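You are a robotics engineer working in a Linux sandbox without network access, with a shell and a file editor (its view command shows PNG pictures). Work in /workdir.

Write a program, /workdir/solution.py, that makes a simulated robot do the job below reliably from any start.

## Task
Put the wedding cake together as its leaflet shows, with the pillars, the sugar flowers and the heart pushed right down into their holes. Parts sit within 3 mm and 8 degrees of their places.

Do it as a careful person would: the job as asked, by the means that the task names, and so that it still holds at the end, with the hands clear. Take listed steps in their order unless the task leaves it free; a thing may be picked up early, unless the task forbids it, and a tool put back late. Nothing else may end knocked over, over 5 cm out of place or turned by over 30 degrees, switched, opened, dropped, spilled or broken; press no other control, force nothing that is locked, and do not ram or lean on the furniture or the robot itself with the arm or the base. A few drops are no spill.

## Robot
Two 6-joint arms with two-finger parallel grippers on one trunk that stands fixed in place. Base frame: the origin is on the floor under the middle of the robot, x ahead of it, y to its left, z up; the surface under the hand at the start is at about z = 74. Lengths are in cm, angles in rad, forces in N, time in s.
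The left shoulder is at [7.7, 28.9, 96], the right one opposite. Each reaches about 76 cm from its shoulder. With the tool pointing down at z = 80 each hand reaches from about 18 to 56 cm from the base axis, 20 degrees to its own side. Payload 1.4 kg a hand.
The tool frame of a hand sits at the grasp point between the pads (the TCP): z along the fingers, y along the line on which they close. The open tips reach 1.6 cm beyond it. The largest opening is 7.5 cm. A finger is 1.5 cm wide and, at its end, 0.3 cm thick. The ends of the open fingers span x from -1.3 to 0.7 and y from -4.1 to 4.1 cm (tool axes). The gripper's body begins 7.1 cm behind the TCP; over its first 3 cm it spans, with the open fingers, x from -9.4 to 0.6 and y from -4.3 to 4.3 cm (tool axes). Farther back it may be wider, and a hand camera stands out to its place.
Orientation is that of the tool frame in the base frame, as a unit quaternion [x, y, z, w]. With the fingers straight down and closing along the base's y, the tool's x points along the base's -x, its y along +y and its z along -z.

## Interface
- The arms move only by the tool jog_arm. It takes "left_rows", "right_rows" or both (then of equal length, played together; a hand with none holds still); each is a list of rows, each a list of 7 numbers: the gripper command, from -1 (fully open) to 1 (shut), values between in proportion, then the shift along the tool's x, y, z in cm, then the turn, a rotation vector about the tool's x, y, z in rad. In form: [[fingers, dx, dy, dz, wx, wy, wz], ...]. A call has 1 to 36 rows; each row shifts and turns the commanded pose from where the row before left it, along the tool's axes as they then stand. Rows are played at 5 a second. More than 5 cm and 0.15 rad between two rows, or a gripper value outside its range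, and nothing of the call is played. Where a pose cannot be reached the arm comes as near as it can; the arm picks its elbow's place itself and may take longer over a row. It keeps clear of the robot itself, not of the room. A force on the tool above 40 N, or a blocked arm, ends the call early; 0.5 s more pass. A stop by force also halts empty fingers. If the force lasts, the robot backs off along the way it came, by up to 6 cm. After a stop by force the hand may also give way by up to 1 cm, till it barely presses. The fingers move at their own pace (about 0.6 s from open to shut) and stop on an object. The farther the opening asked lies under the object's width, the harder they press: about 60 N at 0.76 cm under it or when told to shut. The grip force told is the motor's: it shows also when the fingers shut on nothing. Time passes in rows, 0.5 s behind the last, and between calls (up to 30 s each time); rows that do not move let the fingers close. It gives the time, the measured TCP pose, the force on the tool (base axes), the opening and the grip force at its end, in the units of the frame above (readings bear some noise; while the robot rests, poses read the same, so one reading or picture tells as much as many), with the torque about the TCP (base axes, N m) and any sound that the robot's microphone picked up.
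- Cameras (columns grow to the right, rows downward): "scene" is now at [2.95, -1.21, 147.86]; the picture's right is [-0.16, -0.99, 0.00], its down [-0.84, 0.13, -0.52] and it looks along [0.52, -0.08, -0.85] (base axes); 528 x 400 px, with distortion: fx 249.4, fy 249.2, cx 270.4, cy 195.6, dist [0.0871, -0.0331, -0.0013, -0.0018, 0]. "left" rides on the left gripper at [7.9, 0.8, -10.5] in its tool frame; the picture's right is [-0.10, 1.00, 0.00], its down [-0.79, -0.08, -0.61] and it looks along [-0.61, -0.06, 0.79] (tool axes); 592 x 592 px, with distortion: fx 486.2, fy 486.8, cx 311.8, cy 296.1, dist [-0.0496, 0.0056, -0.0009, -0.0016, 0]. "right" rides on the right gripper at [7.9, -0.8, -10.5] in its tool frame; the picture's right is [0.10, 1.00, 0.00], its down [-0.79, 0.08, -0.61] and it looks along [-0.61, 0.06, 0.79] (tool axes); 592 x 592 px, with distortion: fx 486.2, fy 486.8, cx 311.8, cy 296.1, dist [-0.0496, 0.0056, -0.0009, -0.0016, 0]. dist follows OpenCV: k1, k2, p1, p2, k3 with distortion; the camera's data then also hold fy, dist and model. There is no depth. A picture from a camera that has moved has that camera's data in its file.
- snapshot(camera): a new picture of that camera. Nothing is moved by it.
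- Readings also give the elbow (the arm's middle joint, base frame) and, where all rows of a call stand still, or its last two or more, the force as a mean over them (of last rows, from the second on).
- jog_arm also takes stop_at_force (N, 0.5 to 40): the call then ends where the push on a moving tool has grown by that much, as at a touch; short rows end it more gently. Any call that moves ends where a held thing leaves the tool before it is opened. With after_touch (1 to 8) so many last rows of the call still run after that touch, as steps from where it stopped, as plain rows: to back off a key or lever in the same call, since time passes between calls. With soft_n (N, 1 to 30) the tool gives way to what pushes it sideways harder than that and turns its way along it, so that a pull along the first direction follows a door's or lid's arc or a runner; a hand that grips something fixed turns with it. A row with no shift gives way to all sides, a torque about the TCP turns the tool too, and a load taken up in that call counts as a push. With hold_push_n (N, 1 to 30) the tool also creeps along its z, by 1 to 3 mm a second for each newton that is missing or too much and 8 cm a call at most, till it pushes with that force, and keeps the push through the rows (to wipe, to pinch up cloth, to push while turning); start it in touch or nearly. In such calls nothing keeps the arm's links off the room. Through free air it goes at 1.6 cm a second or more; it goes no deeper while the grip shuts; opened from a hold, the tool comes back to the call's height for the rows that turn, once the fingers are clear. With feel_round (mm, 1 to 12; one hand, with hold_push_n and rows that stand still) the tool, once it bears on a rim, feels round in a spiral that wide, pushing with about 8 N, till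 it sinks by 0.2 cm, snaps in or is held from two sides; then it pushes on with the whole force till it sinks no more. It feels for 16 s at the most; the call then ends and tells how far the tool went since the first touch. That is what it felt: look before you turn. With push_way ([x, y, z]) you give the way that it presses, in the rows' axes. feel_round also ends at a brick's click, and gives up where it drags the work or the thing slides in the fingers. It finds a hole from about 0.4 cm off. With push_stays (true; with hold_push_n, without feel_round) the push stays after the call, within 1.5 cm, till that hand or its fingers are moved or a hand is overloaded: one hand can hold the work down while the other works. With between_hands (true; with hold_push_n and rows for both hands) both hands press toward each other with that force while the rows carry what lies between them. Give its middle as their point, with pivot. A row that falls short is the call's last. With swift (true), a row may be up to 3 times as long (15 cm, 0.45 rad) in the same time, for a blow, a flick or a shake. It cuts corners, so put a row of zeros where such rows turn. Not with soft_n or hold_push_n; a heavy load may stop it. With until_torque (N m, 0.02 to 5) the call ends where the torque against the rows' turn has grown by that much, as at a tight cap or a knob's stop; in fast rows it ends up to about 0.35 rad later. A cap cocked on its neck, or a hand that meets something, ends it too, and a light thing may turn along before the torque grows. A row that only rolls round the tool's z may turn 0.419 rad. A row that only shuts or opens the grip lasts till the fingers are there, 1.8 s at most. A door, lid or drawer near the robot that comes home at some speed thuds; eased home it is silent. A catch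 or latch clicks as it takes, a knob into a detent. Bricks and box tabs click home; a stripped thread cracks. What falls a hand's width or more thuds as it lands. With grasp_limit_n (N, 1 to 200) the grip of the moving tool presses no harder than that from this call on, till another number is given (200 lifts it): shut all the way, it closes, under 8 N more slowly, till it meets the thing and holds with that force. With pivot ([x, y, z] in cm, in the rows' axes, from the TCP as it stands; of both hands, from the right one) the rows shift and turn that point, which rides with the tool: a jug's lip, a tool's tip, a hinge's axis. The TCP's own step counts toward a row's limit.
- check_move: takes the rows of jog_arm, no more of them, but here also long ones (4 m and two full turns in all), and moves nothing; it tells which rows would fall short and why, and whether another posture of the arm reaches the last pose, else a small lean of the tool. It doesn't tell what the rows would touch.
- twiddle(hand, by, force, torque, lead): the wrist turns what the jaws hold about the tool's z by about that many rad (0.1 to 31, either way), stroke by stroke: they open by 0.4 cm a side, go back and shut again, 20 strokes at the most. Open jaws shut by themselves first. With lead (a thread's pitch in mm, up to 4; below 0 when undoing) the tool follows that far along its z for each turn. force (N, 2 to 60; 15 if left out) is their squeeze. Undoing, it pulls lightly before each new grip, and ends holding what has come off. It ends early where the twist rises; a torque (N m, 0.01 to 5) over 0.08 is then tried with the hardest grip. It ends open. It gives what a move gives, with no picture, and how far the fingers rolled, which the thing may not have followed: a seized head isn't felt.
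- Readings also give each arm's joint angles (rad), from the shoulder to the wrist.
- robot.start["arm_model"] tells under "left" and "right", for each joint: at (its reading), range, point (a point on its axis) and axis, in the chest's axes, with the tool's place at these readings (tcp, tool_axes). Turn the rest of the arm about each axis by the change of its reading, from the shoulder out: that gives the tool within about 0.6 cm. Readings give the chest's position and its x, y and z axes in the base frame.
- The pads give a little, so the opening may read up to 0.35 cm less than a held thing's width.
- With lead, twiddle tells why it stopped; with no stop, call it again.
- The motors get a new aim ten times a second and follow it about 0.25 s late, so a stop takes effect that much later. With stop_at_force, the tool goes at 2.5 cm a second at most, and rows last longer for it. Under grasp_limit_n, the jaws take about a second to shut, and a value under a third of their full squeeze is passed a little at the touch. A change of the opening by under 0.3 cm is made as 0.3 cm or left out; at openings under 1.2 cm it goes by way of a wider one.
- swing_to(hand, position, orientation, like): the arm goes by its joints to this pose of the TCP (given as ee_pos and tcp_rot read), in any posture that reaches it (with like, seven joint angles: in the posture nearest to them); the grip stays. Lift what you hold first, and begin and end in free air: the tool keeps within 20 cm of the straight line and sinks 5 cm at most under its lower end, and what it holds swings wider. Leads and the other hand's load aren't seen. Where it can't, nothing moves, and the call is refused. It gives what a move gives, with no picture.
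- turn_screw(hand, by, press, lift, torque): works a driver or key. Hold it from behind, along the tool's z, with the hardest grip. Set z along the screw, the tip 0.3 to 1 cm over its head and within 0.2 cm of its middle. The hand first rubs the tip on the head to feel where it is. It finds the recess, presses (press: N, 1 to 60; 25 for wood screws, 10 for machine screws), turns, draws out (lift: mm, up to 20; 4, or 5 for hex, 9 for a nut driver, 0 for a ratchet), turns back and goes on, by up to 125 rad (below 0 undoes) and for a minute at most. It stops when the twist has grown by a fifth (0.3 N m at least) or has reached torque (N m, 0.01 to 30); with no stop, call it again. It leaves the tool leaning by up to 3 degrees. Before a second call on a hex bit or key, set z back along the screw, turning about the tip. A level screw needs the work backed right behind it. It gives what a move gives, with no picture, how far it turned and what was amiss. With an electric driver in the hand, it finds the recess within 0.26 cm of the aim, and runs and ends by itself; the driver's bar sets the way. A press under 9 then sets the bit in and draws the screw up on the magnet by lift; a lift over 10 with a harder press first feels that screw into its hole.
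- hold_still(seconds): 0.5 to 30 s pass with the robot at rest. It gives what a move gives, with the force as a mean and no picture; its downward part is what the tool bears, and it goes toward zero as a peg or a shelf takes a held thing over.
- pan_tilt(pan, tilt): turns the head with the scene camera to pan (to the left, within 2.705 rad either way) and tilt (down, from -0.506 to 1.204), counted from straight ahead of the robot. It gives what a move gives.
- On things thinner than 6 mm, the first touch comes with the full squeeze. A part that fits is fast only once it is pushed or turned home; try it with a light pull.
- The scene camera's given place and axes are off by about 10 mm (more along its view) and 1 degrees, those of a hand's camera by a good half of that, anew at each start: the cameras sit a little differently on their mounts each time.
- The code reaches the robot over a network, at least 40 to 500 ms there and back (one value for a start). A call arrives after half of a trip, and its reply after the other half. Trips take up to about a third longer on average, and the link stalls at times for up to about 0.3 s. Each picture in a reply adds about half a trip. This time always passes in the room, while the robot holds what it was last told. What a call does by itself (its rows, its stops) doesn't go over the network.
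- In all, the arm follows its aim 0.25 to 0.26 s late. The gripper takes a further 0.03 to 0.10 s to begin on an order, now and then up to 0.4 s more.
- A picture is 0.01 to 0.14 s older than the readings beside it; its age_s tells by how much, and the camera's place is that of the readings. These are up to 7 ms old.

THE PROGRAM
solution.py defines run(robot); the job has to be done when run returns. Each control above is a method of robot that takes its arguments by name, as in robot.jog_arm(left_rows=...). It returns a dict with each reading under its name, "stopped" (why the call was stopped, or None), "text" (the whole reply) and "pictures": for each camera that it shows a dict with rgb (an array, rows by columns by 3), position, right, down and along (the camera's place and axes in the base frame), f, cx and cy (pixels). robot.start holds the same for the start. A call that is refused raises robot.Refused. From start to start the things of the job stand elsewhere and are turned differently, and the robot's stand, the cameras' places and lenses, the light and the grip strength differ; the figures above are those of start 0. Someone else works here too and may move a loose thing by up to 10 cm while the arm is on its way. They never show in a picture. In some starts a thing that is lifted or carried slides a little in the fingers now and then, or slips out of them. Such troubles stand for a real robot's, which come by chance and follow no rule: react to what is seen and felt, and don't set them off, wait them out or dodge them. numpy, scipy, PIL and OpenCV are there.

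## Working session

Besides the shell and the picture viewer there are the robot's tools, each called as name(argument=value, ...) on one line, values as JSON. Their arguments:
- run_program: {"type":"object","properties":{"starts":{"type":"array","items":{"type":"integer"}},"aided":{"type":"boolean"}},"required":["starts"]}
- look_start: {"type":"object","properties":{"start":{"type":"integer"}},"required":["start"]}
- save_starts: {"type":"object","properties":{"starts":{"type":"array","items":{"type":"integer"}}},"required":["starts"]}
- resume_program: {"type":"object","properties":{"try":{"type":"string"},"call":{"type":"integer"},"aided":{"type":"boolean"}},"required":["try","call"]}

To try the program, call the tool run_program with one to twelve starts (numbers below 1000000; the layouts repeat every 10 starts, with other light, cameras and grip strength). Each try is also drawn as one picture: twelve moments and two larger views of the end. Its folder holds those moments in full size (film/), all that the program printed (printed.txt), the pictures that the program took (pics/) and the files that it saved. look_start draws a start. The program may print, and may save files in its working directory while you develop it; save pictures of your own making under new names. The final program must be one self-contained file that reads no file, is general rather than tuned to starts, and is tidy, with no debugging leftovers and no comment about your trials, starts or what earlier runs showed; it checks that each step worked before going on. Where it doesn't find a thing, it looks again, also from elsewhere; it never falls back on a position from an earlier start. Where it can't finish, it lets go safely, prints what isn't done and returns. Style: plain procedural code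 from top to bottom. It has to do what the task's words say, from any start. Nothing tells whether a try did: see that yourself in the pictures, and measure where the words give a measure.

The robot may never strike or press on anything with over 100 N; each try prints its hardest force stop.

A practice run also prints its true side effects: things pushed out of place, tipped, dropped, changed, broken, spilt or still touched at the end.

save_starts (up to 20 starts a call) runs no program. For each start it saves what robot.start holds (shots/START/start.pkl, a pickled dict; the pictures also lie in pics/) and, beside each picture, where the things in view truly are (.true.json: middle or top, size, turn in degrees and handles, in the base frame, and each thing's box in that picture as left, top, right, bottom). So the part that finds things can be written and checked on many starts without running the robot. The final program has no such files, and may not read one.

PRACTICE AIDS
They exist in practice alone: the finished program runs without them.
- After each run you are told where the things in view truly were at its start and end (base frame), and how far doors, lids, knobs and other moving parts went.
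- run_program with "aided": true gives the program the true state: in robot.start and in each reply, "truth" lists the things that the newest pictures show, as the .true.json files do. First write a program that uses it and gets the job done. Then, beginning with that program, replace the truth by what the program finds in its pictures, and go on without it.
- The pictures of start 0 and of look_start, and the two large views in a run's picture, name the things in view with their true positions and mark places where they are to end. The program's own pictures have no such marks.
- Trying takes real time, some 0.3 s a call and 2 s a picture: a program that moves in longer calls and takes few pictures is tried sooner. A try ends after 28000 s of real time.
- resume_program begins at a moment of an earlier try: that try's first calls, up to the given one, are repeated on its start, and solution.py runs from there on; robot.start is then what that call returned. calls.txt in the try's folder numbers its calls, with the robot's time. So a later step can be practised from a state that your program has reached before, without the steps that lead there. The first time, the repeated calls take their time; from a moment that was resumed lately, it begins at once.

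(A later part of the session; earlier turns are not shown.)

```bash
cd /workdir; cat dev/c15_parts.py; cat dev/c2_move.py; cat dev/x_dev.py; cat dev/st
```

```text
# ---------------------------------------------------------------- the parts

GREEN, BLUE, WHITE, WOOD, LEAF, YELLOW, PINK, RED, DARK = 2 ** np.arange(9)
PINCH = np.array([-0.15, 0.0, 1.0])  # the point between the pads at which parts are held


def ring(radius, degrees):
    return radius * np.column_stack([np.cos(np.radians(degrees)), np.sin(np.radians(degrees)), np.zeros(len(degrees))])


def turned(*profile):
    """Points on a body of revolution, from its (height, radius) pairs."""
    return np.vstack([ring(radius, np.arange(0, 360, 22.5)) + height * UP for height, radius in profile])


STEM = ((0, 0.15), (0.12, 0.25), (1.4, 0.25))
BUD_HOLES = ring(4.5, [60, 300, 180]) + 6.7 * UP


def flower(name, count, colour, radius, height, grip):
    head = turned(*[(2.3 + (height - 2.3) * h, radius * r) for h, r in
                    ((0, 0.4), (0.18, 0.78), (0.42, 1), (0.68, 0.95), (0.88, 0.68), (1, 0.3))])
    return Record(name=name, count=count, shape=((0, 2.4, 0.25), (2.4, height, radius)), grip=grip,
                  widths=(1.3 * radius, 2 * radius), squeeze=40, lean=0.5, headings=HEADINGS, turns=36,
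                  fallen=((-UP, 0.02),), weight=0, depth=2.4, edge=STEM, ribbon=None, holes=None, middle=(2.3 + height) / 2,
                  spot=(colour | LEAF, radius, (75.2, 76.2, 77.4, 78.2)),
                  looks=((colour, head), (WHITE, turned((0, 0.25), (2.0, 0.25))),
                         (LEAF, turned((2.15, 0.3), (2.45, 0.55 * radius)))))


# shape: cylinders (from, to, radius) above the foot. grip: the height at which it is gripped.
# fallen: an axis that it may have when it has fallen over, and how unlikely that is.
# widths: the least and most that it measures there. lean, headings: how the hand best leans on it, from which sides.
# turns: in how many turns about its axis it looks the same. depth: how far it goes into or over its place.
# edge: the profile (height, radius) of its lower end. ribbon: the same of a tier's ribbon's upper edge.
# holes: the places and the width of the holes in its top.
# spot: the colour, radius and levels at which its `middle` is searched. looks: convex pieces and their colours.
LARGE_ROSE = flower("large rose", 1, RED, 2.05, 5.4, 3.9)
ROSE = flower("rose", 6, PINK, 1.35, 4.4, 3.55)
BUD = flower("rosebud", 3, YELLOW, 1.15, 4.1, 3.45)
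HEART_EDGE = ((0.3, 2.4), (1.75, 3.85), (2.05, 4.55), (1.75, 5.3), (1.0, 5.55))
HEART = Record(name="heart", count=1, shape=((0, 2.6, 0.3), (2.6, 5.6, 2.1)), grip=4.6,
               widths=(0.7, 4.1), squeeze=30, lean=0.55, headings=HEADINGS[::9], turns=2,
               fallen=((AHEAD, 0.2),), weight=0, depth=1.6, edge=STEM, ribbon=None, holes=None,
               middle=4.2, spot=(YELLOW, 1.2, (74.8, 79.8)),
               looks=((YELLOW, np.array([(x, side * y, z) for y, z in HEART_EDGE for x in (-0.35, 0.35) for side in (-1, 1)])),
                      (YELLOW, turned((1.6, 0.55), (2.5, 0.55)))))
PILLAR = Record(name="pillar", count=3, shape=((0, 12.5, 0.8),), grip=9.0,
                widths=(1.3, 1.6), squeeze=40, lean=0.3, headings=HEADINGS, turns=36,
                fallen=((AHEAD, 0.1),), weight=0, depth=7.0, edge=((0, 0.52), (0.6, 0.8), (3.5, 0.8)), ribbon=None,
                holes=([12.5 * UP], 1.05), middle=8.0, spot=(WHITE, 0.8, (74.8, 82.5)), looks=((WHITE, turned((3.0, 0.8), (12.5, 0.8))),))
COLLAR = Record(name="collar", count=3, shape=((0, 1.6, 1.35),), grip=1.1,
                widths=(2.2, 2.7), squeeze=40, lean=0.4, headings=HEADINGS, turns=36,
                fallen=(), weight=0, depth=5.5, edge=((0, 1.35), (1.6, 1.35)), ribbon=None, holes=None,
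                middle=0.8, spot=(YELLOW, 1.45, (75.0,)),
                looks=((YELLOW, turned((0, 1.35), (1.6, 1.35))), (~YELLOW, turned((0.9, 0.55)))))
MIDDLE_TIER = Record(name="middle tier", count=1,
                     shape=((0, 1.0, 5.0), (1.0, 1.4, 6.9), (1.4, 6.7, 6.1), (6.7, 9.5, 0.6)), grip=7.9,
                     widths=(0.9, 1.2), squeeze=4, lean=0.6, headings=HEADINGS[3::6], turns=3,
                     fallen=(), weight=4.0, depth=1.0, edge=((1.0, 6.9), (1.4, 6.9)), ribbon=(2.95, 6.0),
                     holes=(BUD_HOLES, 0.6), middle=4.0, spot=(WHITE | PINK, 6.8, (78.0,)),
                     looks=((WHITE | PINK, turned((1.0, 6.9), (1.4, 6.9), (6.3, 6.1), (6.7, 5.7))),))
TOP_TIER = Record(name="top tier", count=1, shape=((0, 5.2, 2.85),), grip=3.9,
                  widths=(4.3, 5.5), squeeze=4, lean=0.5, headings=HEADINGS, turns=36,
                  fallen=(), weight=0.75, depth=2.8, edge=((0, 2.9), (0.3, 2.95)), ribbon=(1.5, 2.75),
                  holes=([5.2 * UP], 0.6), middle=2.6, spot=(WHITE | PINK, 3.0, (76.6,)),
                  looks=((WHITE | PINK, turned((0.1, 2.95), (4.9, 2.75), (5.2, 2.45))),))
FLOWERS = (LARGE_ROSE, ROSE, BUD)
TIERS = (MIDDLE_TIER, TOP_TIER)  # these are soft, and narrower along the closing line while they are gripped
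KINDS = (*TIERS, PILLAR, HEART, COLLAR, *FLOWERS)


def make_thing(kind, foot, axis=UP, yaw=0.0):
    return Record(kind=kind, foot=np.array(foot, float), axis=unit(axis), yaw=yaw, grip=kind.grip, widths=kind.widths,
                  squash=np.eye(3), seated=False, quality=0.0)


def middle_of(thing):
    return thing.foot + thing.kind.middle * thing.axis


def tipped_to(axis):
    """The least rotation that takes the vertical to this axis."""
    hinge = np.array([-axis[1], axis[0], 0.0])
    return rotation((unit(hinge) if norm(hinge) > 1e-6 else np.array([1.0, 0, 0])) * np.arctan2(norm(hinge), axis[2]))


def frame_of(thing):
    return tipped_to(thing.axis) @ turn(2, thing.yaw)


def held(arm):
    """The arm's load, which is known in the tool frame, as a thing in the base frame."""
    frame = arm.rot @ arm.load.frame
    spoke = frame[:, 0] @ tipped_to(frame[:, 2])
    thing = make_thing(arm.load.kind, arm.pos + arm.rot @ arm.load.foot, frame[:, 2], np.arctan2(spoke[1], spoke[0]))
    if thing.kind in TIERS:
        thing.squash -= np.clip(1 - (arm.gap + 0.06) / thing.kind.widths[1], 0, 0.25) * np.outer(arm.rot[:, 1], arm.rot[:, 1])
    return thing


# ---------------------------------------------------------------- moving and looking

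def take_readings(world, reply):
    world.reply = reply
    for arm in world.arms.values():
        q = nominal_joints(arm, np.array(reply[arm.name + "_ee_pos"]),
                           Rotation.from_quat(reply[arm.name + "_tcp_rot"]).as_matrix())
        if arm.q is not None:
            arm.heading = np.where(np.abs(q - arm.q) > 0.004, np.sign(q - arm.q), arm.heading)
        arm.q = q
        arm.pos, arm.rot = true_pose(arm, q, arm.heading)
        arm.gap, arm.squeeze = reply[arm.name + "_finger_gap"], reply[arm.name + "_grip_force"]
        arm.force = np.array(reply[arm.name + "_force"])


def rows_through(arm, aims, grip):
    """Rows for jog_arm that lead the commanded pose through these joint angles."""
    pos, rot = chain(arm, np.vstack([arm.aim, aims]))[:2]
    back = rot[:-1].transpose(0, 2, 1)
    steps = np.hstack([apply(back, np.diff(pos, axis=0)), rotvec(back @ rot[1:])])
    return [[float(grip), *map(float, step)] for step in steps]


def effort(arm, way):
    """The length of each step of a way through joint angles, in rows at full speed."""
    pos, rot = chain(arm, way)[:2]
    turns = np.arccos(np.clip(((rot[..., :-1, :, :] * rot[..., 1:, :, :]).sum((-1, -2)) - 1) / 2, -1, 1))
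    return np.maximum(norm(np.diff(pos, axis=-2)) / 4.8, turns / 0.145)


def spaced(arm, start, aims, longest=1.0):
    """The way from `start` through the joint angles, cut into steps of at most so many rows."""
    out = []
    for aim in aims:
        count = int(8 * effort(arm, np.linspace(start, aim, 9)).max() / longest) + 1
        out.extend(np.linspace(start, aim, count + 1)[1:])
        start = aim
    return np.array(out)


def take_over(world, arm):
    """Make the arm's present pose its commanded one, which is unknown at first and after a stop."""
    arm.aim = arm.q
    pos, rot = chain(arm, arm.q)[:2]
    try:
        take_readings(world, world.robot.swing_to(hand=arm.name, position=pos.tolist(),
                                                  orientation=Rotation.from_matrix(rot).as_quat().tolist()))
    except world.robot.Refused:
        pass


def play(world, arm, aims, **options):
    """Command the joint angles, one in each row. Tells whether all of them were played."""
    pos, _, points, axes = chain(arm, np.array(aims))
    aims = aims - arm.droop - weight_torque(points, axes, pos, arm.weight) / STIFFNESS
    aims = spaced(arm, arm.aim, np.clip(aims, JOINT_LOW + 0.005, JOINT_HIGH - 0.005))
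    for first in range(0, len(aims), 36):
        part = aims[first:first + 36]
        reply = world.robot.jog_arm(**{arm.name + "_rows": rows_through(arm, part, arm.grip)}, **options)
        arm.aim = part[-1]
        take_readings(world, reply)
        if reply["stopped"] or "out of reach" in reply["text"]:
            take_over(world, arm)
            return False
    return True


def strain(arm, q):
    """Each joint's friction at joint angles q, as a share of its usual one: the shoulder's grows with its load."""
    return np.where(np.arange(6) == 1, (np.abs(gravity_torque(arm, q)) + 2) / 10, 1)


def glide(world, arm, aims, speed=0.85, touching=False):
    """Ease through the joint angles, leading each joint by its friction, which is learned in free air."""
    way = np.vstack([arm.q, spaced(arm, arm.q, aims, 0.25)])
    gone = np.concatenate([[0], np.cumsum(effort(arm, way) + 1e-6)])
    count = np.ceil(gone[-1] / speed + 2.2)
    row = np.arange(count)
    pace = np.minimum(1, np.minimum((row + 0.6) / 2.2, (count - row - 0.4) / 3))
    q = np.column_stack([np.interp(np.cumsum(pace) / pace.sum() * gone[-1], gone, joint) for joint in way.T])
    turning = np.clip(np.diff(np.vstack([arm.q, q]), axis=0) / pace[:, None] / 0.003, -1, 1)
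    led = q + turning * arm.trail * strain(arm, q)
    if not play(world, arm, np.vstack([led, led[-1], led[-1], q[-1]])):
        return False
    DEV.glides.append((arm.name, speed, count, q[-1], q[-1] - way[0], turning[-1], q[-1] - arm.q, arm.trail, bool(arm.load), arm.droop))  #D
    if not touching:
        last_way = np.trunc(turning[-3:].mean(0))
        short = np.clip(q[-1] - arm.q, -0.01, 0.01) * last_way
        arm.trail = np.clip(arm.trail + 0.12 * short, 0.3 * FRICTION, 2.2 * FRICTION)
        arm.droop = np.clip(arm.droop - 0.1 * short * last_way, -1.2 * FRICTION, 1.2 * FRICTION)
    return True


def straight_way(arm, start, goal, count):
    """Joint angles (..., count, 6) on which the tool goes straight from one posture to another."""
    (p, r), (p_goal, r_goal) = chain(arm, start)[:2], chain(arm, goal)[:2]
    share = np.linspace(0, 1, count)[:, None]
    turns = rotvec(np.nan_to_num(np.swapaxes(r, -1, -2) @ r_goal).reshape(-1, 3, 3)).reshape(p.shape)
    steps = rotation((turns[..., None, :] * share).reshape(-1, 3)).reshape(p.shape[:-1] + (count, 3, 3))
    return nominal_joints(arm, p[..., None, :] + (p_goal - p)[..., None, :] * share, r[..., None, :, :] @ steps)


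def slide(world, arm, pos, rot, speed=0.5, touching=False):
    """Go straight to a pose, or as far toward it as the arm reaches."""
    goal = joints_for(arm, pos, rot)
    if joint_room(goal) < 0:
        share = np.linspace(0, 1, 12)[:, None]
        way = joints_for(arm, arm.pos + share * (pos - arm.pos), rot)
        goal = np.vstack([arm.q, way[joint_room(way) > 0]])[-1]
    way = straight_way(arm, arm.q, goal, 7)[1:]
    return glide(world, arm, np.vstack([way[joint_room(way) > 0], goal]), speed, touching)


def levers(arm, point):
    """How far a point of the tool goes for a turn of each joint, (3, 6)."""
    pos, rot, points, axes = chain(arm, arm.q + arm.zero)
    return np.cross(axes, pos + rot @ point - points).T


def nudge(world, arm, point, target, within=0.06, height_within=0.2, tries=6):
    """Bring a point of the tool right to a target by short pulses that overcome the joints' stiction."""
    worst = norm(target - arm.pos - arm.rot @ point) + 0.35
    for attempt in range(tries + 1):
        miss = target - arm.pos - arm.rot @ point
        if attempt == tries or norm(miss) > worst or norm(miss[:2]) < within and abs(miss[2]) < height_within:
            return miss
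        lever, start, wanted = levers(arm, point), arm.q, np.zeros(6)
        if abs(miss[2]) > height_within:
            wanted[[1, 3, 4]] = np.linalg.solve(lever[:, [1, 3, 4]], miss)
        else:
            wanted[[3, 4]] = np.linalg.solve(lever[:2, [3, 4]], miss[:2])
        wanted = np.clip(wanted, -0.06, 0.06) * (np.abs(wanted) * norm(lever.T) > within / 2)
        far, way = np.abs(wanted) > 0.012, np.sign(wanted)
        lead = way * arm.stiction * strain(arm, start)
        play(world, arm, [start + lead + wanted * np.where(far, 1.2, 2.2), start + wanted + 0.8 * far * lead, start + wanted])
        DEV.nudges.append((arm.name, start, wanted, arm.q - start, arm.stiction, arm.trail, arm.droop, arm.weight, DEV.n))  #D
        short = np.clip(way * (wanted - (arm.q - start)), -0.004, 0.004)
        arm.stiction = np.clip(arm.stiction + 0.7 * short, 0.5 * FRICTION, 2.2 * FRICTION)


def set_opening(world, arm, gap, **options):
    arm.grip = float(np.clip(1 - gap / 3.75, -1, 1))
    take_readings(world, world.robot.jog_arm(**{arm.name + "_rows": [[arm.grip, 0, 0, 0, 0, 0, 0]]}, **options))


def wait(world, seconds):
    take_readings(world, world.robot.hold_still(seconds=seconds))


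def look(world, arm=None):
    """A new picture from this arm's camera, or from the head's, with the camera's corrected pose."""
    name = arm.name if arm else "scene"
    shot = world.robot.snapshot(camera=name)["pictures"][name]
    view = Record(arm=arm, rgb=np.asarray(shot["rgb"]), colours=None, dist=np.array(shot.get("dist", np.zeros(5)), float),
                  matrix=np.array([[shot["f"], 0, shot["cx"]], [0, shot.get("fy", shot["f"]), shot["cy"]], [0, 0, 1]]),
                  pos=np.array(shot["position"], float), rot=np.column_stack([shot["right"], shot["down"], shot["along"]]))
    if arm:
        rot = view.rot @ arm.mount_rot.T
        view.q = nominal_joints(arm, view.pos - rot @ arm.mount_pos, rot)
        view.heading, view.gap = arm.heading, arm.gap
        place_view(view)
    return view


def place_view(view):
    view.tool_pos, view.tool_rot = true_pose(view.arm, view.q, view.heading)
    view.pos = view.tool_pos + view.tool_rot @ view.arm.cam_pos
    view.rot = view.tool_rot @ view.arm.cam_rot


def project(view, points):
    """Pixels of base-frame points (..., 3)."""
    local = (np.asarray(points, float) - view.pos) @ view.rot
    depth = np.maximum(local[..., 2], 0.5)
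    x, y = np.clip(local[..., 0] / depth, -1.6, 1.6), np.clip(local[..., 1] / depth, -1.6, 1.6)
    k1, k2, p1, p2, k3 = view.dist
    r2 = x * x + y * y
    gain = 1 + r2 * (k1 + r2 * (k2 + r2 * k3))
    u = x * gain + 2 * p1 * x * y + p2 * (r2 + 2 * x * x)
    v = y * gain + p1 * (r2 + 2 * y * y) + 2 * p2 * x * y
    return np.stack([view.matrix[0, 0] * u + view.matrix[0, 2], view.matrix[1, 1] * v + view.matrix[1, 2]], -1)


def straighten(view, pixels):
    """Pixels as points (x, y, 1) in the camera's frame."""
    flat = cv2.undistortPoints(np.asarray(pixels, float).reshape(-1, 1, 2), view.matrix, view.dist)
    return np.hstack([flat[:, 0], np.ones((len(flat), 1))])


def on_level(view, pixels, z):
    """Where the rays through these pixels meet the level plane at height z."""
    rays = straighten(view, pixels) @ view.rot.T
    return view.pos + rays * (z - view.pos[2]) / np.minimum(rays[:, 2:], -1e-3)


import pickle, time, io
DEV = Record(log=[], f=None, truth=None, off=np.zeros(3), n=0, keep=True, glides=[], nudges=[])
def say(*a):
    if DEV.f is None: DEV.f = open('log.txt', 'w')
    def fmt(x):
        if isinstance(x, float): return '%.2f' % x
        if isinstance(x, np.ndarray): return '[' + ' '.join(('%.2f' % v).replace('0.', '.', int(abs(v) < .995)) for v in x.ravel()) + ']'
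        if isinstance(x, (tuple, list)): return '(' + ' '.join(map(fmt, x)) + ')'
        if isinstance(x, dict): return ' '.join('%s:%s' % (k, fmt(v)) for k, v in x.items())
        return str(x)
    print(*map(fmt, a), file=DEV.f, flush=True)
NAMES = {'middle tier': 'middle cake tier', 'top tier': 'top cake tier', 'pillar': 'cake pillar', 'collar': 'pillar collar', 'rose': 'sugar rose', 'large rose': 'large sugar rose', 'rosebud': 'sugar rosebud', 'heart': 'heart topper'}
def dev_thing(t): return t and (t.kind.name, t.foot.copy(), t.axis.copy(), float(t.yaw), float(t.quality))
def dev_truth(world, thing):
    if not thing or not DEV.truth: return ''
    c = thing.foot + thing.axis * thing.kind.shape[-1][1] / 2
    L = [t for t in DEV.truth if t['name'] == NAMES[thing.kind.name]]
    if not L: return 'T?'
    t = min(L, key=lambda t: norm(np.array(t['centre']) + DEV.off - c))
    return ('T', np.array(t['centre']) + DEV.off - c, 'tilt', t.get('tilt', 0), 'yaw', t.get('yaw'))
def keep(view, tag=None, **kw):
    d = {k: v for k, v in vars(view).items() if k not in ('arm', 'rgb', 'colours')}
    if DEV.keep: pickle.dump(dict(d, hand=view.arm.name if view.arm else None, errors=view.arm.errors if view.arm else None, table=getattr(view.arm, 'table_colour', None), tag=tag, step=DEV.n, truth=DEV.truth, off=DEV.off, png=cv2.imencode('.jpg', view.rgb[..., ::-1], [1, 97, cv2.IMWRITE_JPEG_SAMPLING_FACTOR, cv2.IMWRITE_JPEG_SAMPLING_FACTOR_444])[1], **kw), open('log.pkl', 'ab'))
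    return view
def note(reply):
    return [x for x in reply['text'].split('\n') if not x.startswith(('left_', 'right_', 'chest', 'head pan', 'time_s', 'stops so far', 'left joints', 'right joints')) and x.strip()]
class Spy:
    def __init__(s, robot): s.r, s.start, s.Refused, s.calls = robot, robot.start, robot.Refused, 0
    def __getattr__(s, name):
        def call(**k):
            r = getattr(s.r, name)(**k); s.calls += 1; DEV.truth = r.get('truth') or DEV.truth
            if name != 'snapshot' and (r['stopped'] or note(r)): say('!!', name, r['time_s'], str(r['stopped'])[:90], str(note(r))[:170])
            return r
        return call
class Pk(pickle.Pickler):
    def persistent_id(s, o): return o.name if any(o is k for k in KINDS) else None
class Un(pickle.Unpickler):
    def persistent_load(s, n): return next(k for k in KINDS if k.name == n)
def checkpoint(world, n):
    d = {k: v for k, v in vars(world).items() if k not in ('robot', 'reply')}
    pickle.dump((DEV.glides, DEV.nudges), open('glides.pkl', 'wb'))
    Pk(open('w%s.pkl' % n, 'wb')).dump((d, DEV.off)); say('=== CHECKPOINT', n, 'call', world.robot.calls, 't', world.reply['time_s'], 'cpu', time.process_time())
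def resume(robot, run, n, call=0):
    d, DEV.off = Un(open('/workdir/runs/%s/w%s.pkl' % (run, n), 'rb')).load(); w = Record(robot=Spy(robot), **d); w.robot.calls = call
    for a in w.arms.values():
        if a.trail.ndim == 2: a.trail, a.droop = a.trail.mean(0), (a.trail[1] - a.trail[0]) / 2; a.stiction = a.trail * 1.1
    for t in w.things: t.squash = np.eye(3); t.grip, t.widths = t.kind.grip, t.kind.widths; t.seated = getattr(t, 'seated', None) or bool(getattr(t, 'seat', None))
    take_readings(w, robot.start); blind(w); w.seats = seats_of(w); upgrade(w); return w
def upgrade(w):
    for k, v in dict(refuted=[], slips=0).items(): vars(w).setdefault(k, v)
    for a in w.arms.values(): vars(a).setdefault('failed', [])
    return w
def blind(w):
    if 'truth' in w.robot.start and not getattr(w, 'blind', 0): w.blind = 1; w.robot.pan_tilt(pan=2.6, tilt=-.5); w.robot.snapshot(camera='scene')
def fresh(robot):
    w = Record(robot=Spy(robot), arms={h: make_arm(robot.start, h) for h in HANDS}, things=[], fixtures={}, refuted=[], slips=0, random=np.random.default_rng(0))
    take_readings(w, robot.start); say('ready', get_ready(w), w.cake, w.reply['time_s'])
    c = [t for t in DEV.truth or [] if t['name'] == 'bottom cake tier']
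    if c: DEV.off = np.array([*(w.cake[:2] - c[0]['centre'][:2]), 0])
    blind(w); survey(w)
    for t in w.things: say('  found', dev_thing(t))
    w.seats = seats_of(w); return w
def steps(w, which):
    for n in which:
        DEV.n = n; checkpoint(w, n); ok = place(w, n); say('RESULT', n, w.seats[n].kind.name, ok)
        if not ok: return
    checkpoint(w, n + 1)
    for a in w.arms.values(): a.grip = -1.; park(w, a)
def restart(robot, prefix, n):
    """the checkpoint of the run with this prefix on the same layout, for a fresh start"""
    import glob
    T = {t['name']: t['centre'] for t in robot.start['truth']}; best = None
    for d in glob.glob('/workdir/runs/%s*/w%s.pkl' % (prefix, n)):
        w = Un(open(d, 'rb')).load()[0]
        m = norm(w['cake'][:2] - T['bottom cake tier'][:2]) + sum(min(norm(t.foot[:2] - T[NAMES[k.name]][:2]) for t in w['things'] if t.kind is k) for k in TIERS if NAMES[k.name] in T and any(t.kind is k for t in w['things']))
        if best is None or m < best[0]: best = m, d
    d, DEV.off = Un(open(best[1], 'rb')).load(); w = Record(robot=Spy(robot), **d); say('restart', best)
    for a in w.arms.values(): a.load, a.weight, a.grip = None, 0., -1.
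    take_readings(w, robot.start); blind(w); upgrade(w)
    for a in w.arms.values(): take_over(w, a)
    for a in w.arms.values(): park(w, a)
    w.seats = seats_of(w); return w
#!/bin/bash
# st RUN STEP [exclude regex] [max lines]
awk -v n=$2 '/=== CHECKPOINT/{f=($3==n)} f' /workdir/runs/$1/log.txt | grep -Ev "${3:-^    sight|^    turn|^  watch|^FETCH|quality|holes}" | cut -c1-${W:-150} | head -${4:-40}
```

```bash
cd /workdir; dev/st 052_start64 13 '^    sight|^    turn|^  watch|^FETCH|quality|holes|   aim' 60; echo ------; dev/st 052_start69 18 '' 60
```

```text
=== CHECKPOINT 13 call 955 t 1824.90 cpu 109.75
  back off left -0.13 [.88 1.87 2.87 3.37 3.82 4.37]
  inspect left (middle tier [58.24 23.36 73.96] [.00 .00 1.00] 0.00 0.84) was [58.21 23.34 77.97] (T [-.06 -.08 -.01] tilt 0 yaw 86.00)
  yaw 55.98
  plan 3.74 0 left t 1849.80
  last look [-.34 -.10 -.01] 0.85 0.56
  last look [.18 .09 -.26] 0.79 0.53
  at grip [-.25 .02 -.26] [3.00 -1.30 .10]
  pinch 1.07/3.8 1.06/4.2 1.07/4.3 1.07/3.6 1.06/4.1 1.06/3.3 1.07/3.3
  pinch 1.17/4.9 1.14/3.8 1.12/2.9 1.05/20.7 0.93/4.3 0.97/6.1 0.97/6.4
  lifted gap 0.98 7.40 lean 0.70 pinch [-.41 -.00 1.04] (T [.17 -.14 .35] tilt 1 yaw 88.00)
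  over (2.13 -32.55) t 1897.40
  TRY 0 [-.52 .63 .27] out 0.97 t 1953.50
  TRY 1 [-.43 .63 .13] out 0.97 t 2018.00
  TRY 2 [-.57 .49 -.01] out 0.97 t 2100.10
  TRY 3 [-.52 .87 -.25] out 0.97 t 2166.90
  TRY 4 [-.75 .60 .23] out 0.97 t 2242.20
  TRY 5 [-.13 .37 .54] out 1.00 t 2323.10
  TRY 6 [-.61 .77 -.00] out 1.00 t 2401.60
  PUT FAILED True 1.00
  lay down (middle tier [60.77 23.78 74.00] [.00 .00 1.00] 0.47 0.00) score 4.87 tilt 0.00 n 6 [-.17 .06 -.22]
  follow cake [.24 .24 .00] 0.63 3
  FIND AGAIN middle tier [55.91 4.09 96.78] 0
  inspect left (middle tier [60.44 24.05 73.96] [.00 .00 1.00] 0.00 0.87) was [60.77 23.78 78.00] (T [-.06 -.06 -.01] tilt 0 yaw 61.00)
  yaw 30.44
  plan 3.82 0 left t 2442.90
  last look [-.30 .09 -.04] 0.82 0.55
  last look [.02 .06 -.01] 0.75 0.59
!! jog_arm 2451.50 stopped in row 3 (left hand): the force on the tool passed its limit at 40 N (the readings ['stopped in row 3 (left hand): the forc
  at grip [-.20 .01 -.24] [-4.60 2.00 .80]
  pinch 1.08/1.8 1.08/2.2 1.08/2.1 1.08/2.6 1.08/2.2 1.08/2.4 1.08/2.8
  pinch 1.17/4.2 1.14/2.6 1.01/18.0 0.96/4.6 0.99/6.5 0.99/6.2 0.99/5.8
  lifted gap 0.98 5.60 lean 0.70 pinch [-.17 -.00 .97] (T [.54 -.23 .07] tilt 2 yaw 61.00)
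  over (2.10 -32.55) t 2489.60
  TRY 0 [.09 .36 1.56] out 1.01 t 2546.50
!! jog_arm 2582.90 stopped in row 4 (left hand): the held thing left the tool; the commanded pose is now the  ['stopped in row 4 (left hand): the held
  TRY 1 [.86 -.11 4.44] out 0.00 t 2583.80
  PUT FAILED True 0.00
  back off left -9.00 [11.87 11.74 11.67 11.65 11.70 11.79]
  follow cake [.40 -6.16 .00] 0.20 3
  follow cake [-.32 -6.88 .00] 0.19 3
  follow cake [3.52 2.00 -.40] 0.27 3
  follow cake [3.92 -.24 .00] 0.23 3
  FIND AGAIN middle tier [56.77 2.72 100.83] 1
  candidates ()
  candidates ()
  inspect right (middle tier [64.70 -21.61 77.91] [.00 .00 1.00] 0.00 0.04) was [63.97 -21.12 80.27] (T [-7.43 21.50 8.94] tilt 0 yaw 38.00)
  FIND AGAIN middle tier [63.97 -21.12 80.27] 1
  candidates ()
  candidates ()
  FIND AGAIN middle tier None 1
  candidates ()
  inspect right (middle tier [62.98 -21.97 79.54] [.00 .00 1.00] 0.00 -0.03) was [63.22 -21.38 81.12] (T [-5.71 21.85 7.31] tilt 0 yaw 38.00)
  FIND AGAIN middle tier [63.22 -21.38 81.12] 1
  candidates ()
  candidates ()
  FIND AGAIN middle tier None 1
  candidates ()
  FIND AGAIN middle tier None 1
  candidates ()
------
=== CHECKPOINT 18 call 1409 t 3177.80 cpu 202.01
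  inspect right (heart [45.01 -30.70 75.64] [.00 .00 1.00] -0.10 0.68) was [45.11 -30.82 79.76] (T [.44 .09 -.04] tilt 0 yaw -90.00)
  plan 3.97 0 right t 3202.20
  last look [.07 -.05 .15] 0.86 1.00
  last look [-.00 -.07 .02] 0.86 1.00
  at grip [-.11 .01 -.11] [-.70 .50 .20]
  lifted gap 4.08 26.50 lean 0.70 pinch [-.29 -.00 .98] (T [.43 .18 -.14] tilt 0 yaw -90.00)
  over (1.93 -14.97) t 3227.20
   aim 0 miss [-1.45 -.68 1.27] twist [.07 -.25 .01] doubt 0.03 (T [.30 .38 -.88] tilt 1 yaw -99.00)
   aim 1 miss [.50 .80 .00] twist [-.10 .12 .01] doubt 0.03 (T [.40 -.21 -.27] tilt 15 yaw -99.00)
   aim 2 miss [-.07 .35 -.58] twist [.01 .06 -.00] doubt 0.03 (T [.39 -.57 .18] tilt 8 yaw -98.00)
   aim 3 miss [-.09 .01 .00] twist [.01 .08 .00] doubt 0.14 (T [.52 -.69 .19] tilt 9 yaw -99.00)
   aim 4 miss [-.28 -.40 .00] twist [-.03 .02 -.00] doubt 0.03 (T [.61 -.19 .21] tilt 5 yaw -98.00)
   aim 5 miss [-.03 -.24 .00] twist [-.06 .02 -.00] doubt 0.03 (T [.58 .03 .19] tilt 5 yaw -98.00)
   aim 6 miss [-.09 .08 -.05] twist [-.06 .01 -.01] doubt 0.10 (T [.57 -.10 .26] tilt 5 yaw -98.00)
  probe [-.18 -.18 -1.46] [-1.70 -1.80 -1.80] (T [.55 .05 .26] tilt 4 yaw -98.00)
  push [-.16 -.08 -.82] [.60 1.00 -.10] 4.08 (T [.52 -.14 -.60] tilt 4 yaw -98.00)
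  TRY 0 [-.16 -.08 -2.42] IN 4.08 t 3275.00
!! jog_arm 3277.40 None ['heard: thud']
  SITS None (T [3.12 -12.44 -25.30] tilt 95 yaw 60.00)
  SITS None (T [3.12 -12.44 -25.30] tilt 95 yaw 60.00)
  SITS None (T [3.12 -12.44 -25.30] tilt 95 yaw 60.00)
  SITS None T?
  SITS None T?
  SITS None T?
  SITS None T?
  TAKE BACK
  at grip [-.03 -.01 .18] [.60 .80 1.30]
  lifted gap 0.00 36.10 lean 0.77 pinch [-.05 .00 1.15] T?
  PUT FAILED False 5.52
  follow cake [-3.52 10.80 .00] 0.21 1
  follow cake [-.88 .16 .00] 0.15 1
  follow cake [-4.72 -1.84 .00] 0.29 1
  FIND AGAIN heart [42.61 -.93 105.33] 1
  candidates ((heart [48.55 -15.09 78.20] 0.28))
  inspect right (heart [46.95 -12.41 74.55] [.85 -.52 .00] 5.73 0.53) was [50.43 -14.77 74.55] (T [.31 -.04 -.05] tilt 95 yaw 60.00)
  plan -7.00 2 False t 3419.80
  inspect right (heart [47.01 -12.34 74.56] [.83 -.56 .00] 5.69 0.59) was [50.53 -14.60 74.55] (T [.32 .00 -.06] tilt 95 yaw 60.00)
  plan -7.00 2 False t 3439.50
  inspect right (heart [47.17 -12.51 74.53] [.83 -.56 .00] 5.69 0.59) was [50.48 -14.70 74.56] (T [.16 .17 -.03] tilt 95 yaw 60.00)
  plan -7.00 2 False t 3464.70
  inspect right (heart [46.96 -12.46 74.53] [.85 -.52 .00] 5.74 0.59) was [50.64 -14.87 74.53] (T [.29 .01 -.03] tilt 95 yaw 60.00)
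  plan -7.00 2 False t 3489.40
  inspect right (heart [46.99 -12.52 74.56] [.85 -.52 .00] 5.74 0.61) was [50.54 -14.65 74.53] (T [.26 .07 -.06] tilt 95 yaw 60.00)
  plan -7.00 2 False t 3513.60
  inspect right (heart [46.99 -12.51 74.56] [.85 -.52 .00] 5.74 0.60) was [50.58 -14.71 74.56] (T [.27 .06 -.06] tilt 95 yaw 60.00)
  plan -7.00 2 False t 3539.80
  inspect right (heart [46.97 -12.43 74.55] [.85 -.52 .00] 5.73 0.57) was [50.57 -14.70 74.56] (T [.29 -.02 -.05] tilt 95 yaw 60.00)
  plan -7.00 2 False t 3555.30
  inspect right (heart [47.00 -12.51 74.54] [.85 -.52 .00] 5.74 0.59) was [50.55 -14.62 74.55] (T [.25 .06 -.04] tilt 95 yaw 60.00)
  plan -7.00 2 False t 3572.60
  inspect right (heart [46.98 -12.48 74.55] [.85 -.52 .00] 5.74 0.60) was [50.59 -14.70 74.54] (T [.28 .03 -.05] tilt 95 yaw 60.00)
  plan -7.00 2 False t 3594.80
  inspect right (heart [46.98 -12.50 74.54] [.85 -.52 .00] 5.74 0.60) was [50.56 -14.67 74.55] (T [.27 .05 -.04] tilt 95 yaw 60.00)
  plan -7.00 2 False t 3617.40
RESULT 18 heart False
```

```bash
cd /workdir; W=170 dev/st 052_start69 14 '^  watch|^FETCH|XXX' 45; ls runs/052_start69 runs/052_start69/film | head -60
```

```text
=== CHECKPOINT 14 call 842 t 1838.70 cpu 102.51
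  inspect left (top tier [48.44 46.29 74.09] [.00 .00 1.00] 0.00 0.85) was [48.54 46.19 76.60] (T [-.99 -.50 -.09] tilt 0 yaw -103.00)
  plan 4.28 0 left t 1861.50
  last look [.00 .09 .04] 0.91 1.00
  last look [-.03 .03 -.03] 0.89 1.00
  at grip [-.01 .01 -.04] [-3.00 -1.10 -.90]
  lifted gap 4.76 3.10 lean 0.52 pinch [.28 -.00 1.03] (T [-.85 -.74 -.17] tilt 0 yaw -104.00)
  over (2.04 -41.22) t 1891.90
    sight l [-.04 -.06 -.01] -0.53 moved [.11 .03 .08] tip [-.18 .33 1.86] axis [-.00 .00 1.00]
    sight r [-.20 .09 -.06] 0.04 moved [-.02 -.01 -.06] tip [-.18 .35 1.85] axis [.00 .00 1.00]
    sight r [-.15 -.02 .01] 0.41 moved [-.11 -.03 -.02] tip [-.30 .35 1.82] axis [-.02 .02 1.00]
    sight r [-.04 -.01 -.09] 0.42 moved [.11 -.21 .08] tip [-.27 .11 1.90] axis [-.02 .00 1.00]
   aim 0 miss [-.22 .07 .50] twist [.00 .02 .00] doubt 0.03 (T [.01 .08 -.20] tilt 1 yaw -164.00)
    sight l [-.04 -.16 .03] -0.55 moved [.14 .16 -.02] tip [-.09 -.09 1.14] axis [-.01 .00 1.00]
    sight r [-.04 -.01 -.09] 0.42 moved [.01 -.02 .02] tip [-.08 -.11 1.16] axis [-.02 .00 1.00]
    sight r [-.02 -.02 -.04] 0.41 moved [-.00 -.01 -.03] tip [-.11 -.09 1.13] axis [-.02 .01 1.00]
   aim 1 miss [-.09 -.11 .00] twist [.01 .02 -.00] doubt 0.04 (T [.07 .07 -.13] tilt 1 yaw -164.00)
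    sight l [.01 -.05 .03] -0.55 moved [.26 .32 -.07] tip [-.17 .12 1.13] axis [-.03 .00 1.00]
    sight r [-.02 -.02 -.04] 0.37 moved [.10 .02 .05] tip [-.09 .13 1.14] axis [-.03 -.00 1.00]
   aim 2 miss [-.06 .11 .00] twist [-.00 .03 .00] doubt 0.06 (T [.06 .17 -.14] tilt 1 yaw -164.00)
    sight l [.02 -.08 .05] -0.55 moved [.18 .26 -.08] tip [-.02 .04 1.09] axis [-.03 .00 1.00]
    sight r [-.02 -.02 -.04] 0.40 moved [.00 .00 .01] tip [-.02 .04 1.09] axis [-.03 .00 1.00]
   aim 3 miss [.01 .03 .00] twist [.00 .03 .00] doubt 0.10 (T [.09 .05 -.19] tilt 2 yaw -164.00)
  sunk [-.05 .26 .05] [.80 -1.10 1.60] (T [-.20 .20 .00] tilt 0 yaw -165.00)
  TRY 0 [-.05 .26 .05] IN 4.76 t 1939.20
  holes ([-.17 -.17 -.60])
  SITS [.17 .17 .60] (T [-3.00 3.10 .00] tilt 90 yaw -137.00)
  holes ([.60 -.56 -.85])
  SITS [-.60 .56 .85] (T [-3.00 3.10 .00] tilt 90 yaw -137.00)
  holes (None)
  SITS None (T [-3.00 3.10 .00] tilt 90 yaw -137.00)
  holes ([-.06 -.11 .11])
  SITS [.06 .11 -.11] (T [-3.00 3.10 .00] tilt 90 yaw -137.00)
RESULT 14 top tier True
runs/052_start69:
calls.txt
film
film.png
glides.pkl
log.pkl
log.txt
pics
printed.txt
solution.py
w0.pkl
w1.pkl
w10.pkl
w11.pkl
w12.pkl
w13.pkl
w14.pkl
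w15.pkl
w16.pkl
w17.pkl
w18.pkl
w2.pkl
w3.pkl
w4.pkl
w5.pkl
w6.pkl
w7.pkl
w8.pkl
w9.pkl

runs/052_start69/film:
00_0s.png
01_89s.png
02_187s.png
03_298s.png
04_586s.png
05_908s.png
06_1248s.png
07_1709s.png
08_2327s.png
09_2720s.png
10_3174s.png
11_3618s.png
```

```bash
cd /workdir; for d in runs/0[45]*; do f=$d/log.txt; [ -f $f ] || continue; awk -v d=$(basename $d) '/=== CHECKPOINT/{f=($3==14)} f&&/lifted/{g=$3"/"$4} f&&/^  sunk/{s=$0} f&&/SITS/&&s{print d,g,s; print "       ->",$0; s=""}' $f; done | cut -c1-150 | sed 's/yaw.*//' | paste - - | tr -s ' \t' ' ' | tail -50
```

```text
043_start32 4.81/lean sunk [-.19 .14 .05] [2.50 -1.40 1.30] (T [-.10 .10 -.10] tilt 3 -> SITS [.02 -.05 .06] (T [.10 -.10 -.10] tilt 0 
045_start41 4.74/lean sunk [.25 -.15 -.00] [-1.50 1.20 -1.90] (T [.30 -.30 -.10] tilt 5 -> SITS None (T [.00 -.10 -.10] tilt 0 
045_start46 4.52/lean sunk [-.01 .03 .04] [.50 -1.00 -.70] (T [-.10 .40 .00] tilt 2 -> SITS None (T [.00 .40 -.10] tilt 0 
045_start48 4.80/lean sunk [-.05 .04 -.39] [-4.20 1.90 -3.80] (T [.72 .47 -.50] tilt 2 -> SITS None (T [.62 .57 -.10] tilt 0 
052_start60 4.72/4.00 sunk [.08 -.09 -.63] [-3.00 3.30 -3.10] (T [.10 -.20 -.70] tilt 3 -> SITS [.01 .02 .09] (T [-.10 -.10 -.10] tilt 0 
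052_start61 4.75/3.50 sunk [-.00 -.00 -.08] [.20 -.10 -1.10] (T [.00 -.20 -.20] tilt 2 -> SITS [-.05 -.00 .00] (T [-.10 -.10 -.10] tilt 0 
052_start62 4.55/6.70 sunk [.14 -.10 .03] [-1.90 2.30 -.70] (T [.20 -.20 -.10] tilt 3 -> SITS [-.01 .04 -.03] (T [.00 .00 -.10] tilt 0 
052_start63 4.82/2.50 sunk [.06 .11 .12] [-2.00 -1.40 -1.00] (T [.20 .80 .10] tilt 0 -> SITS None (T [-3.60 17.70 -19.40] tilt 0 
052_start65 4.73/4.00 sunk [.05 .15 .05] [-1.40 -1.40 1.10] (T [.20 .10 -.10] tilt 4 -> SITS None (T [.00 .00 -.10] tilt 0 
052_start67 4.72/3.60 sunk [-.04 -.02 -.01] [-1.30 -.40 -.60] (T [-.04 .08 -.20] tilt 1 -> SITS None (T [-.04 .18 -.10] tilt 0 
052_start68 4.71/3.20 sunk [.06 -.08 -.02] [-2.30 2.00 -2.50] (T [.10 .00 -.10] tilt 2 -> SITS [.04 -.07 -.03] (T [.10 .00 -.10] tilt 0 
052_start69 4.76/3.10 sunk [-.05 .26 .05] [.80 -1.10 1.60] (T [-.20 .20 .00] tilt 0 -> SITS [.17 .17 .60] (T [-3.00 3.10 .00] tilt 90 
```

```bash
cd /workdir; cat dev/c7_aim.py; cat dev/o; cat dev/e_tier.py
```

```text
# ---------------------------------------------------------------- measuring a held part

def sample(view, points, picture=None):
    """A picture's values at base-frame points (rows, columns, 3)."""
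    pixels = project(view, points).astype(np.float32)
    picture = view.rgb if picture is None else picture
    return cv2.remap(picture.astype(np.float32), pixels[..., 0], pixels[..., 1], cv2.INTER_LINEAR)


def find_hole(view, hole, width, reach):
    """Where, on its level, a dark round hole shows near the place where it is expected; None if it doesn't."""
    step = width / 30
    reach *= norm(hole - view.pos) / max(view.pos[2] - hole[2], 1.0)
    span = step * np.arange(-int(reach / step) - 26, int(reach / step) + 27)
    points = hole + np.stack([*np.meshgrid(span, span), np.zeros((len(span), len(span)))], -1)
    grey = sample(view, points).mean(2)
    radius = np.hypot(*np.mgrid[-24:25, -24:25])
    inside, outside = (np.float32(m / m.sum()) for m in (radius < 15, (radius > 15) & (radius < 23)))
    contrast = cv2.filter2D(np.log(grey + 10), -1, outside - inside)
    rays = unit(points - view.pos)
    aside = norm(np.cross(rays, hole - view.pos)) * norm(hole - view.pos) / max(view.pos[2] - hole[2], 1.0) / reach
    best = np.unravel_index(np.where(aside < 1, contrast * (1 - 0.3 * aside ** 2), 0).argmax(), grey.shape)
    if contrast[best] < 0.25 or grey[norm(points - points[best]) < 0.6 * width].min() == 0:
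        return None
    weight = np.maximum(contrast - 0.8 * contrast[best], 0) * (norm(points - points[best]) < width / 2)
    return (points * weight[..., None]).sum((0, 1)) / weight.sum()


def hole_shift(view, holes, width, reach):
    """How far, across the line of sight, these holes are from where the picture shows them; None if none shows."""
    shifts = []
    for hole in holes:
        seen = find_hole(view, hole, width, reach) if view.pos[2] > hole[2] + 2.5 else None
        if seen is not None:
            ray = unit(seen - view.pos)
            shifts.append(hole - seen - ray * ((hole - seen) @ ray))
    if not shifts:
        return None
    typical = min(shifts, key=lambda shift: norm(shifts - shift).sum() + 0.5 * norm(shift))
    return np.mean([shift for shift in shifts if norm(shift - typical) < 0.25], 0)


def tier_shift(view, tier):
    """How far the middle tier is from its supposed place, going by the holes in its top, if they show."""
    spokes = BUD_HOLES @ frame_of(tier).T
    error = hole_shift(view, tier.foot + spokes, 0.6, 1.2)
    if error is None:
        return np.zeros(3)
    seen = [(spoke, find_hole(view, tier.foot + spoke - error, 0.6, 0.45)) for spoke in spokes]
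    seen = [(spoke, unit(hole - view.pos)) for spoke, hole in seen if hole is not None]
    if len(seen) < 2:
        return -error
    spokes, rays = map(np.array, zip(*seen))

    def misses(x):
        holes = tier.foot + x[:3] + spokes @ turn(2, x[3]).T
        return np.append(np.cross(rays, holes - view.pos) / 0.03, x / [0.4, 0.4, 0.4, 0.03])

    shift = least_squares(misses, np.append(-error, 0)).x[:3]
    return -error + np.clip(shift + error, -0.5, 0.5)


def tier_turn(tier, views):
    """By how much the middle tier is turned from its supposed yaw, going by the holes in its top; None if none shows."""
    frame, total = frame_of(tier), 0
    seen = []
    for view in views:
        local = Record(**dict(vars(view), pos=(view.pos - tier.foot) @ frame, rot=frame.T @ view.rot))
        _, places, widths = holes_on_level(local, BUD_HOLES[0, 2])
        spokes = places @ frame.T @ np.linalg.inv(tier.squash) @ frame @ [1, 1j, 0]
        seen.append(spokes[(np.abs(np.abs(spokes) - 4.5) < 0.8) & (np.abs(np.log(widths / 0.6)) < 0.5)])
    rough = np.angle(-np.sum(np.concatenate(seen) ** 3)) / 3
    holes = BUD_HOLES @ [1, 1j, 0] * np.exp(1j * rough)
    for spokes in seen:
        which, hole = np.nonzero(np.abs(spokes[:, None] - holes) < 1.0)
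        total += spokes[which] @ holes[hole].conj() - spokes[which].sum() * holes[hole].conj().sum() / (len(hole) + 0.02)
    return rough + np.angle(total) if abs(total) > 0.1 else None


def outline_of(view, thing, foot, axis):
    """Pixels along the outline of the thing's lower end, but for its top, and the outline's direction at each."""
    circles = np.vstack([ring(radius, np.arange(0, 360, 6)) + height * UP for height, radius in thing.kind.edge])
    pixels = project(view, foot + circles @ tipped_to(axis).T)
    starts = cv2.convexHull(np.float32(pixels), returnPoints=False)[:, 0]
    ends = np.roll(starts, -1)
    sides = pixels[ends] - pixels[starts]
    lengths = norm(sides) * (np.minimum(starts, ends) < len(pixels) - 60) * np.where(np.maximum(starts, ends) < 60, 1.7, 1)
    marks = np.linspace(0, lengths.sum(), 92)[1:-1]
    which = np.searchsorted(np.cumsum(lengths), marks)
    share = (np.cumsum(lengths)[which] - marks) / lengths[which]
    return pixels[ends[which]] - share[:, None] * sides[which], np.arctan2(*sides[which].T[::-1])


def shifted_means(pictures, pixels, slack):
    """The mean of the pictures, each at its pixel, for each shift of all the pixels. The pictures have a margin."""
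    size = 2 * slack + 1
    corners = np.rint(pixels + slack + 1).clip(0, len(pictures[0]) - size).astype(int)
    return sum(picture[row:row + size, column:column + size] for picture, (column, row) in zip(pictures, corners)) / len(pixels)


def trace(view, thing, reach):
    """Find the thing's outline near where it is expected: its shift across the line of sight, its axis, and how clear it is.

    With a wide reach, a stem may also have swung about the place where it is gripped.
    """
    kind, ray = thing.kind, unit(thing.foot - view.pos)
    pivot, swing = (thing.grip, 0.6) if reach > 0.9 and kind.edge is STEM else (0.0, 0.2)
    tilts, slack = np.arange(-swing, swing + 0.01, 0.025), int(reach * view.matrix[0, 0] / norm(thing.foot - view.pos)) + 2
    down, right = np.gradient(cv2.GaussianBlur(np.log(view.rgb + np.float32(10)), (0, 0), 0.8), axis=(0, 1))
    edges = [np.pad(np.sqrt(norm(down * np.cos(angle) - right * np.sin(angle)).clip(0, 0.12)), 2 * slack + 1, constant_values=0.08)
             for angle in np.arange(8) * np.pi / 8]
    foreign, own = (np.pad(np.float32(colours(view) & colour > 0), 2 * slack + 1) for colour in (GREEN | LEAF | DARK, kind.spot[0]))

    def strength(pixels, angles):
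        return shifted_means([edges[int(round(angle * 8 / np.pi)) % 8] for angle in angles], pixels, slack)

    axes = rotation(np.outer(tilts, ray)) @ thing.axis
    feet, scores = thing.foot + pivot * (thing.axis - axes), []
    for foot, axis in zip(feet, axes):
        pixels, angles = outline_of(view, thing, foot, axis)
        core = project(view, foot + np.outer(np.linspace(0.3, kind.edge[-1][0], 12), axis))
        across = (core[-1] - core[0]) @ [[0, 1], [-1, 0]]
        first, second = (strength(pixels[half], angles[half]) for half in np.split(np.argsort(pixels @ across), 2))
        score = (first + second) / 2 - 0.1 * np.abs(first - second)
        score -= 0.1 * shifted_means([foreign] * 30, 0.6 * pixels[::3] + 0.4 * core[6], slack)
        if kind is not COLLAR:
            score -= 0.3 * strength(core, [np.arctan2(*across[::-1])] * 12)
        if pivot and kind in FLOWERS:
            head = project(view, foot + turned((2.5, 0.4), (2.9, 0.7)) @ tipped_to(axis).T)
            score += 0.1 * np.minimum(shifted_means([own] * len(head), head, slack), 0.55)
        scores.append(score)
    steps = np.stack(np.meshgrid(*[np.arange(-slack, slack + 1)] * 2), -1)
    scores = np.array(scores) - 0.035 * (norm(steps) / slack) ** 2 - 0.015 * (tilts[:, None, None] / swing) ** 2
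    places = project(view, feet)[:, None, None] + steps
    best = np.unravel_index(scores.argmax(), scores.shape)
    weights = np.maximum(scores - scores[best] + 0.012, 0) * (norm(places - places[best]) < 4)
    seen = unit(straighten(view, (weights[..., None] * places).sum((0, 1, 2)) / weights.sum())[0] @ view.rot.T)
    return view.pos + seen * norm(thing.foot - view.pos) - thing.foot, unit(weights.sum((1, 2)) @ axes), scores[best] - np.median(scores)


def pink_ends(view, points, way, reach):
    """How far along this way from each point the picture turns from pink to something else, and how clearly."""
    steps = np.arange(-reach - 0.5, reach + 0.3, 0.025)
    signs = np.select([colours(view) & (PINK | RED) > 0, colours(view) > 0], [1, -1], 0)
    seen = sample(view, points[:, None] + steps[:, None] * way, signs)
    drops = np.array([np.correlate(line, np.append(np.full(20, 0.025), np.full(12, -0.5 / 12))) for line in seen])
    offsets = steps[20:len(drops[0]) + 20] - 0.012
    return offsets[(drops - 0.1 * (offsets / reach) ** 2).argmax(1)], drops.max(1)


def trace_ribbon(view, tier, reach):
    """Find a tier by its ribbon: its shift across the line of sight, its axis, and how clear it is."""
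    (height, radius), axis = tier.kind.ribbon, tier.axis
    middle = tier.foot + height * axis
    ray = unit(middle - view.pos)
    side = unit(np.cross(axis, ray))
    for _ in range(3):
        frame = tier.squash @ tipped_to(axis)
        eye = np.linalg.solve(frame, view.pos - middle)
        angles = np.arctan2(eye[1], eye[0]) + np.arccos(radius / norm(eye[:2])) * np.linspace(-1, 1, 41)
        arc = ring(radius, np.degrees(angles)) @ frame.T
        rises, clear = pink_ends(view, middle + arc[3:-3], axis, reach)
        design = np.column_stack([np.ones(35), -arc[3:-3]])
        fit = least_squares(lambda x: np.append((design @ x - rises) * (clear > 0.7), 1.5 * x[1:]),
                            np.zeros(4), loss="soft_l1", f_scale=0.04).x
        middle, axis = middle + fit[0] * axis, unit(axis + fit[1:])
        ends = [pink_ends(view, middle + end - np.outer(np.linspace(0.25, 0.65, 5), axis), np.sign(end @ side) * side, reach)
                for end in arc[[0, -1]]]
        widening = [np.median(offsets) for offsets, _ in ends]
        middle = middle + side * np.sign(arc[0] @ side) * (widening[0] - widening[1]) / 2
    shift = middle - height * axis - tier.foot
    clarity = min(np.median(clear), *(np.median(drops) for _, drops in ends)) * (abs(sum(widening)) < 0.7)
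    DEV.wide = sum(widening)  #D
    return shift - ray * (shift @ ray), axis, clarity - 0.55
#!/bin/bash
cd /workdir; rm -f v/a.png; python3 -c "exec(open('/workdir/dev/off.py').read().replace('os.path.dirname(os.path.abspath(__file__))','\"/workdir/dev\"'));import sys;exec(sys.stdin.read())"
def to_dowel(w):
    thing = loose(w, MIDDLE_TIER)[0]; merits = seat_merits(w, w.seats[13])
    for _ in range(4):
        arm = plan_fetch(w, [thing], merits).arm; seen = inspect(w, arm, thing)
        if not seen: find_again(w, MIDDLE_TIER, middle_of(thing)); thing = loose(w, MIDDLE_TIER)[0]; continue
        thing = seen; plan = plan_fetch(w, [thing], merits); rot = plan.rot; arm = plan.arm; park(w, other_arm(w, arm))
        arm.grip = 1 - 2.6 / 3.75; travel(w, arm, joints_for(arm, grip_point(thing) - rot @ PINCH - 4.5 * rot[:, 2], rot))
        if match(look(w, arm), thing, 1.0)[1] > .25: break
    for back in (2., 0.):
        s = tier_shift(look(w, arm), thing)
        if s is not None: thing.foot = thing.foot + s
        slide(w, arm, grip_point(thing) - rot @ PINCH - back * rot[:, 2], rot, .25)
    nudge(w, arm, PINCH, grip_point(thing), .1, .15, 3)
    return arm, thing, rot
def spacing(w, arm, t):
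    v = look(w, arm); H = t.foot + BUD_HOLES @ frame_of(t).T; H = H[np.argsort(norm(H - v.pos))[:2]]
    got = [find_hole(v, h, .6, 1.2) for h in H]
    return np.nan if any(g is None for g in got) else float(norm(got[0] - got[1]) / 7.794)
```

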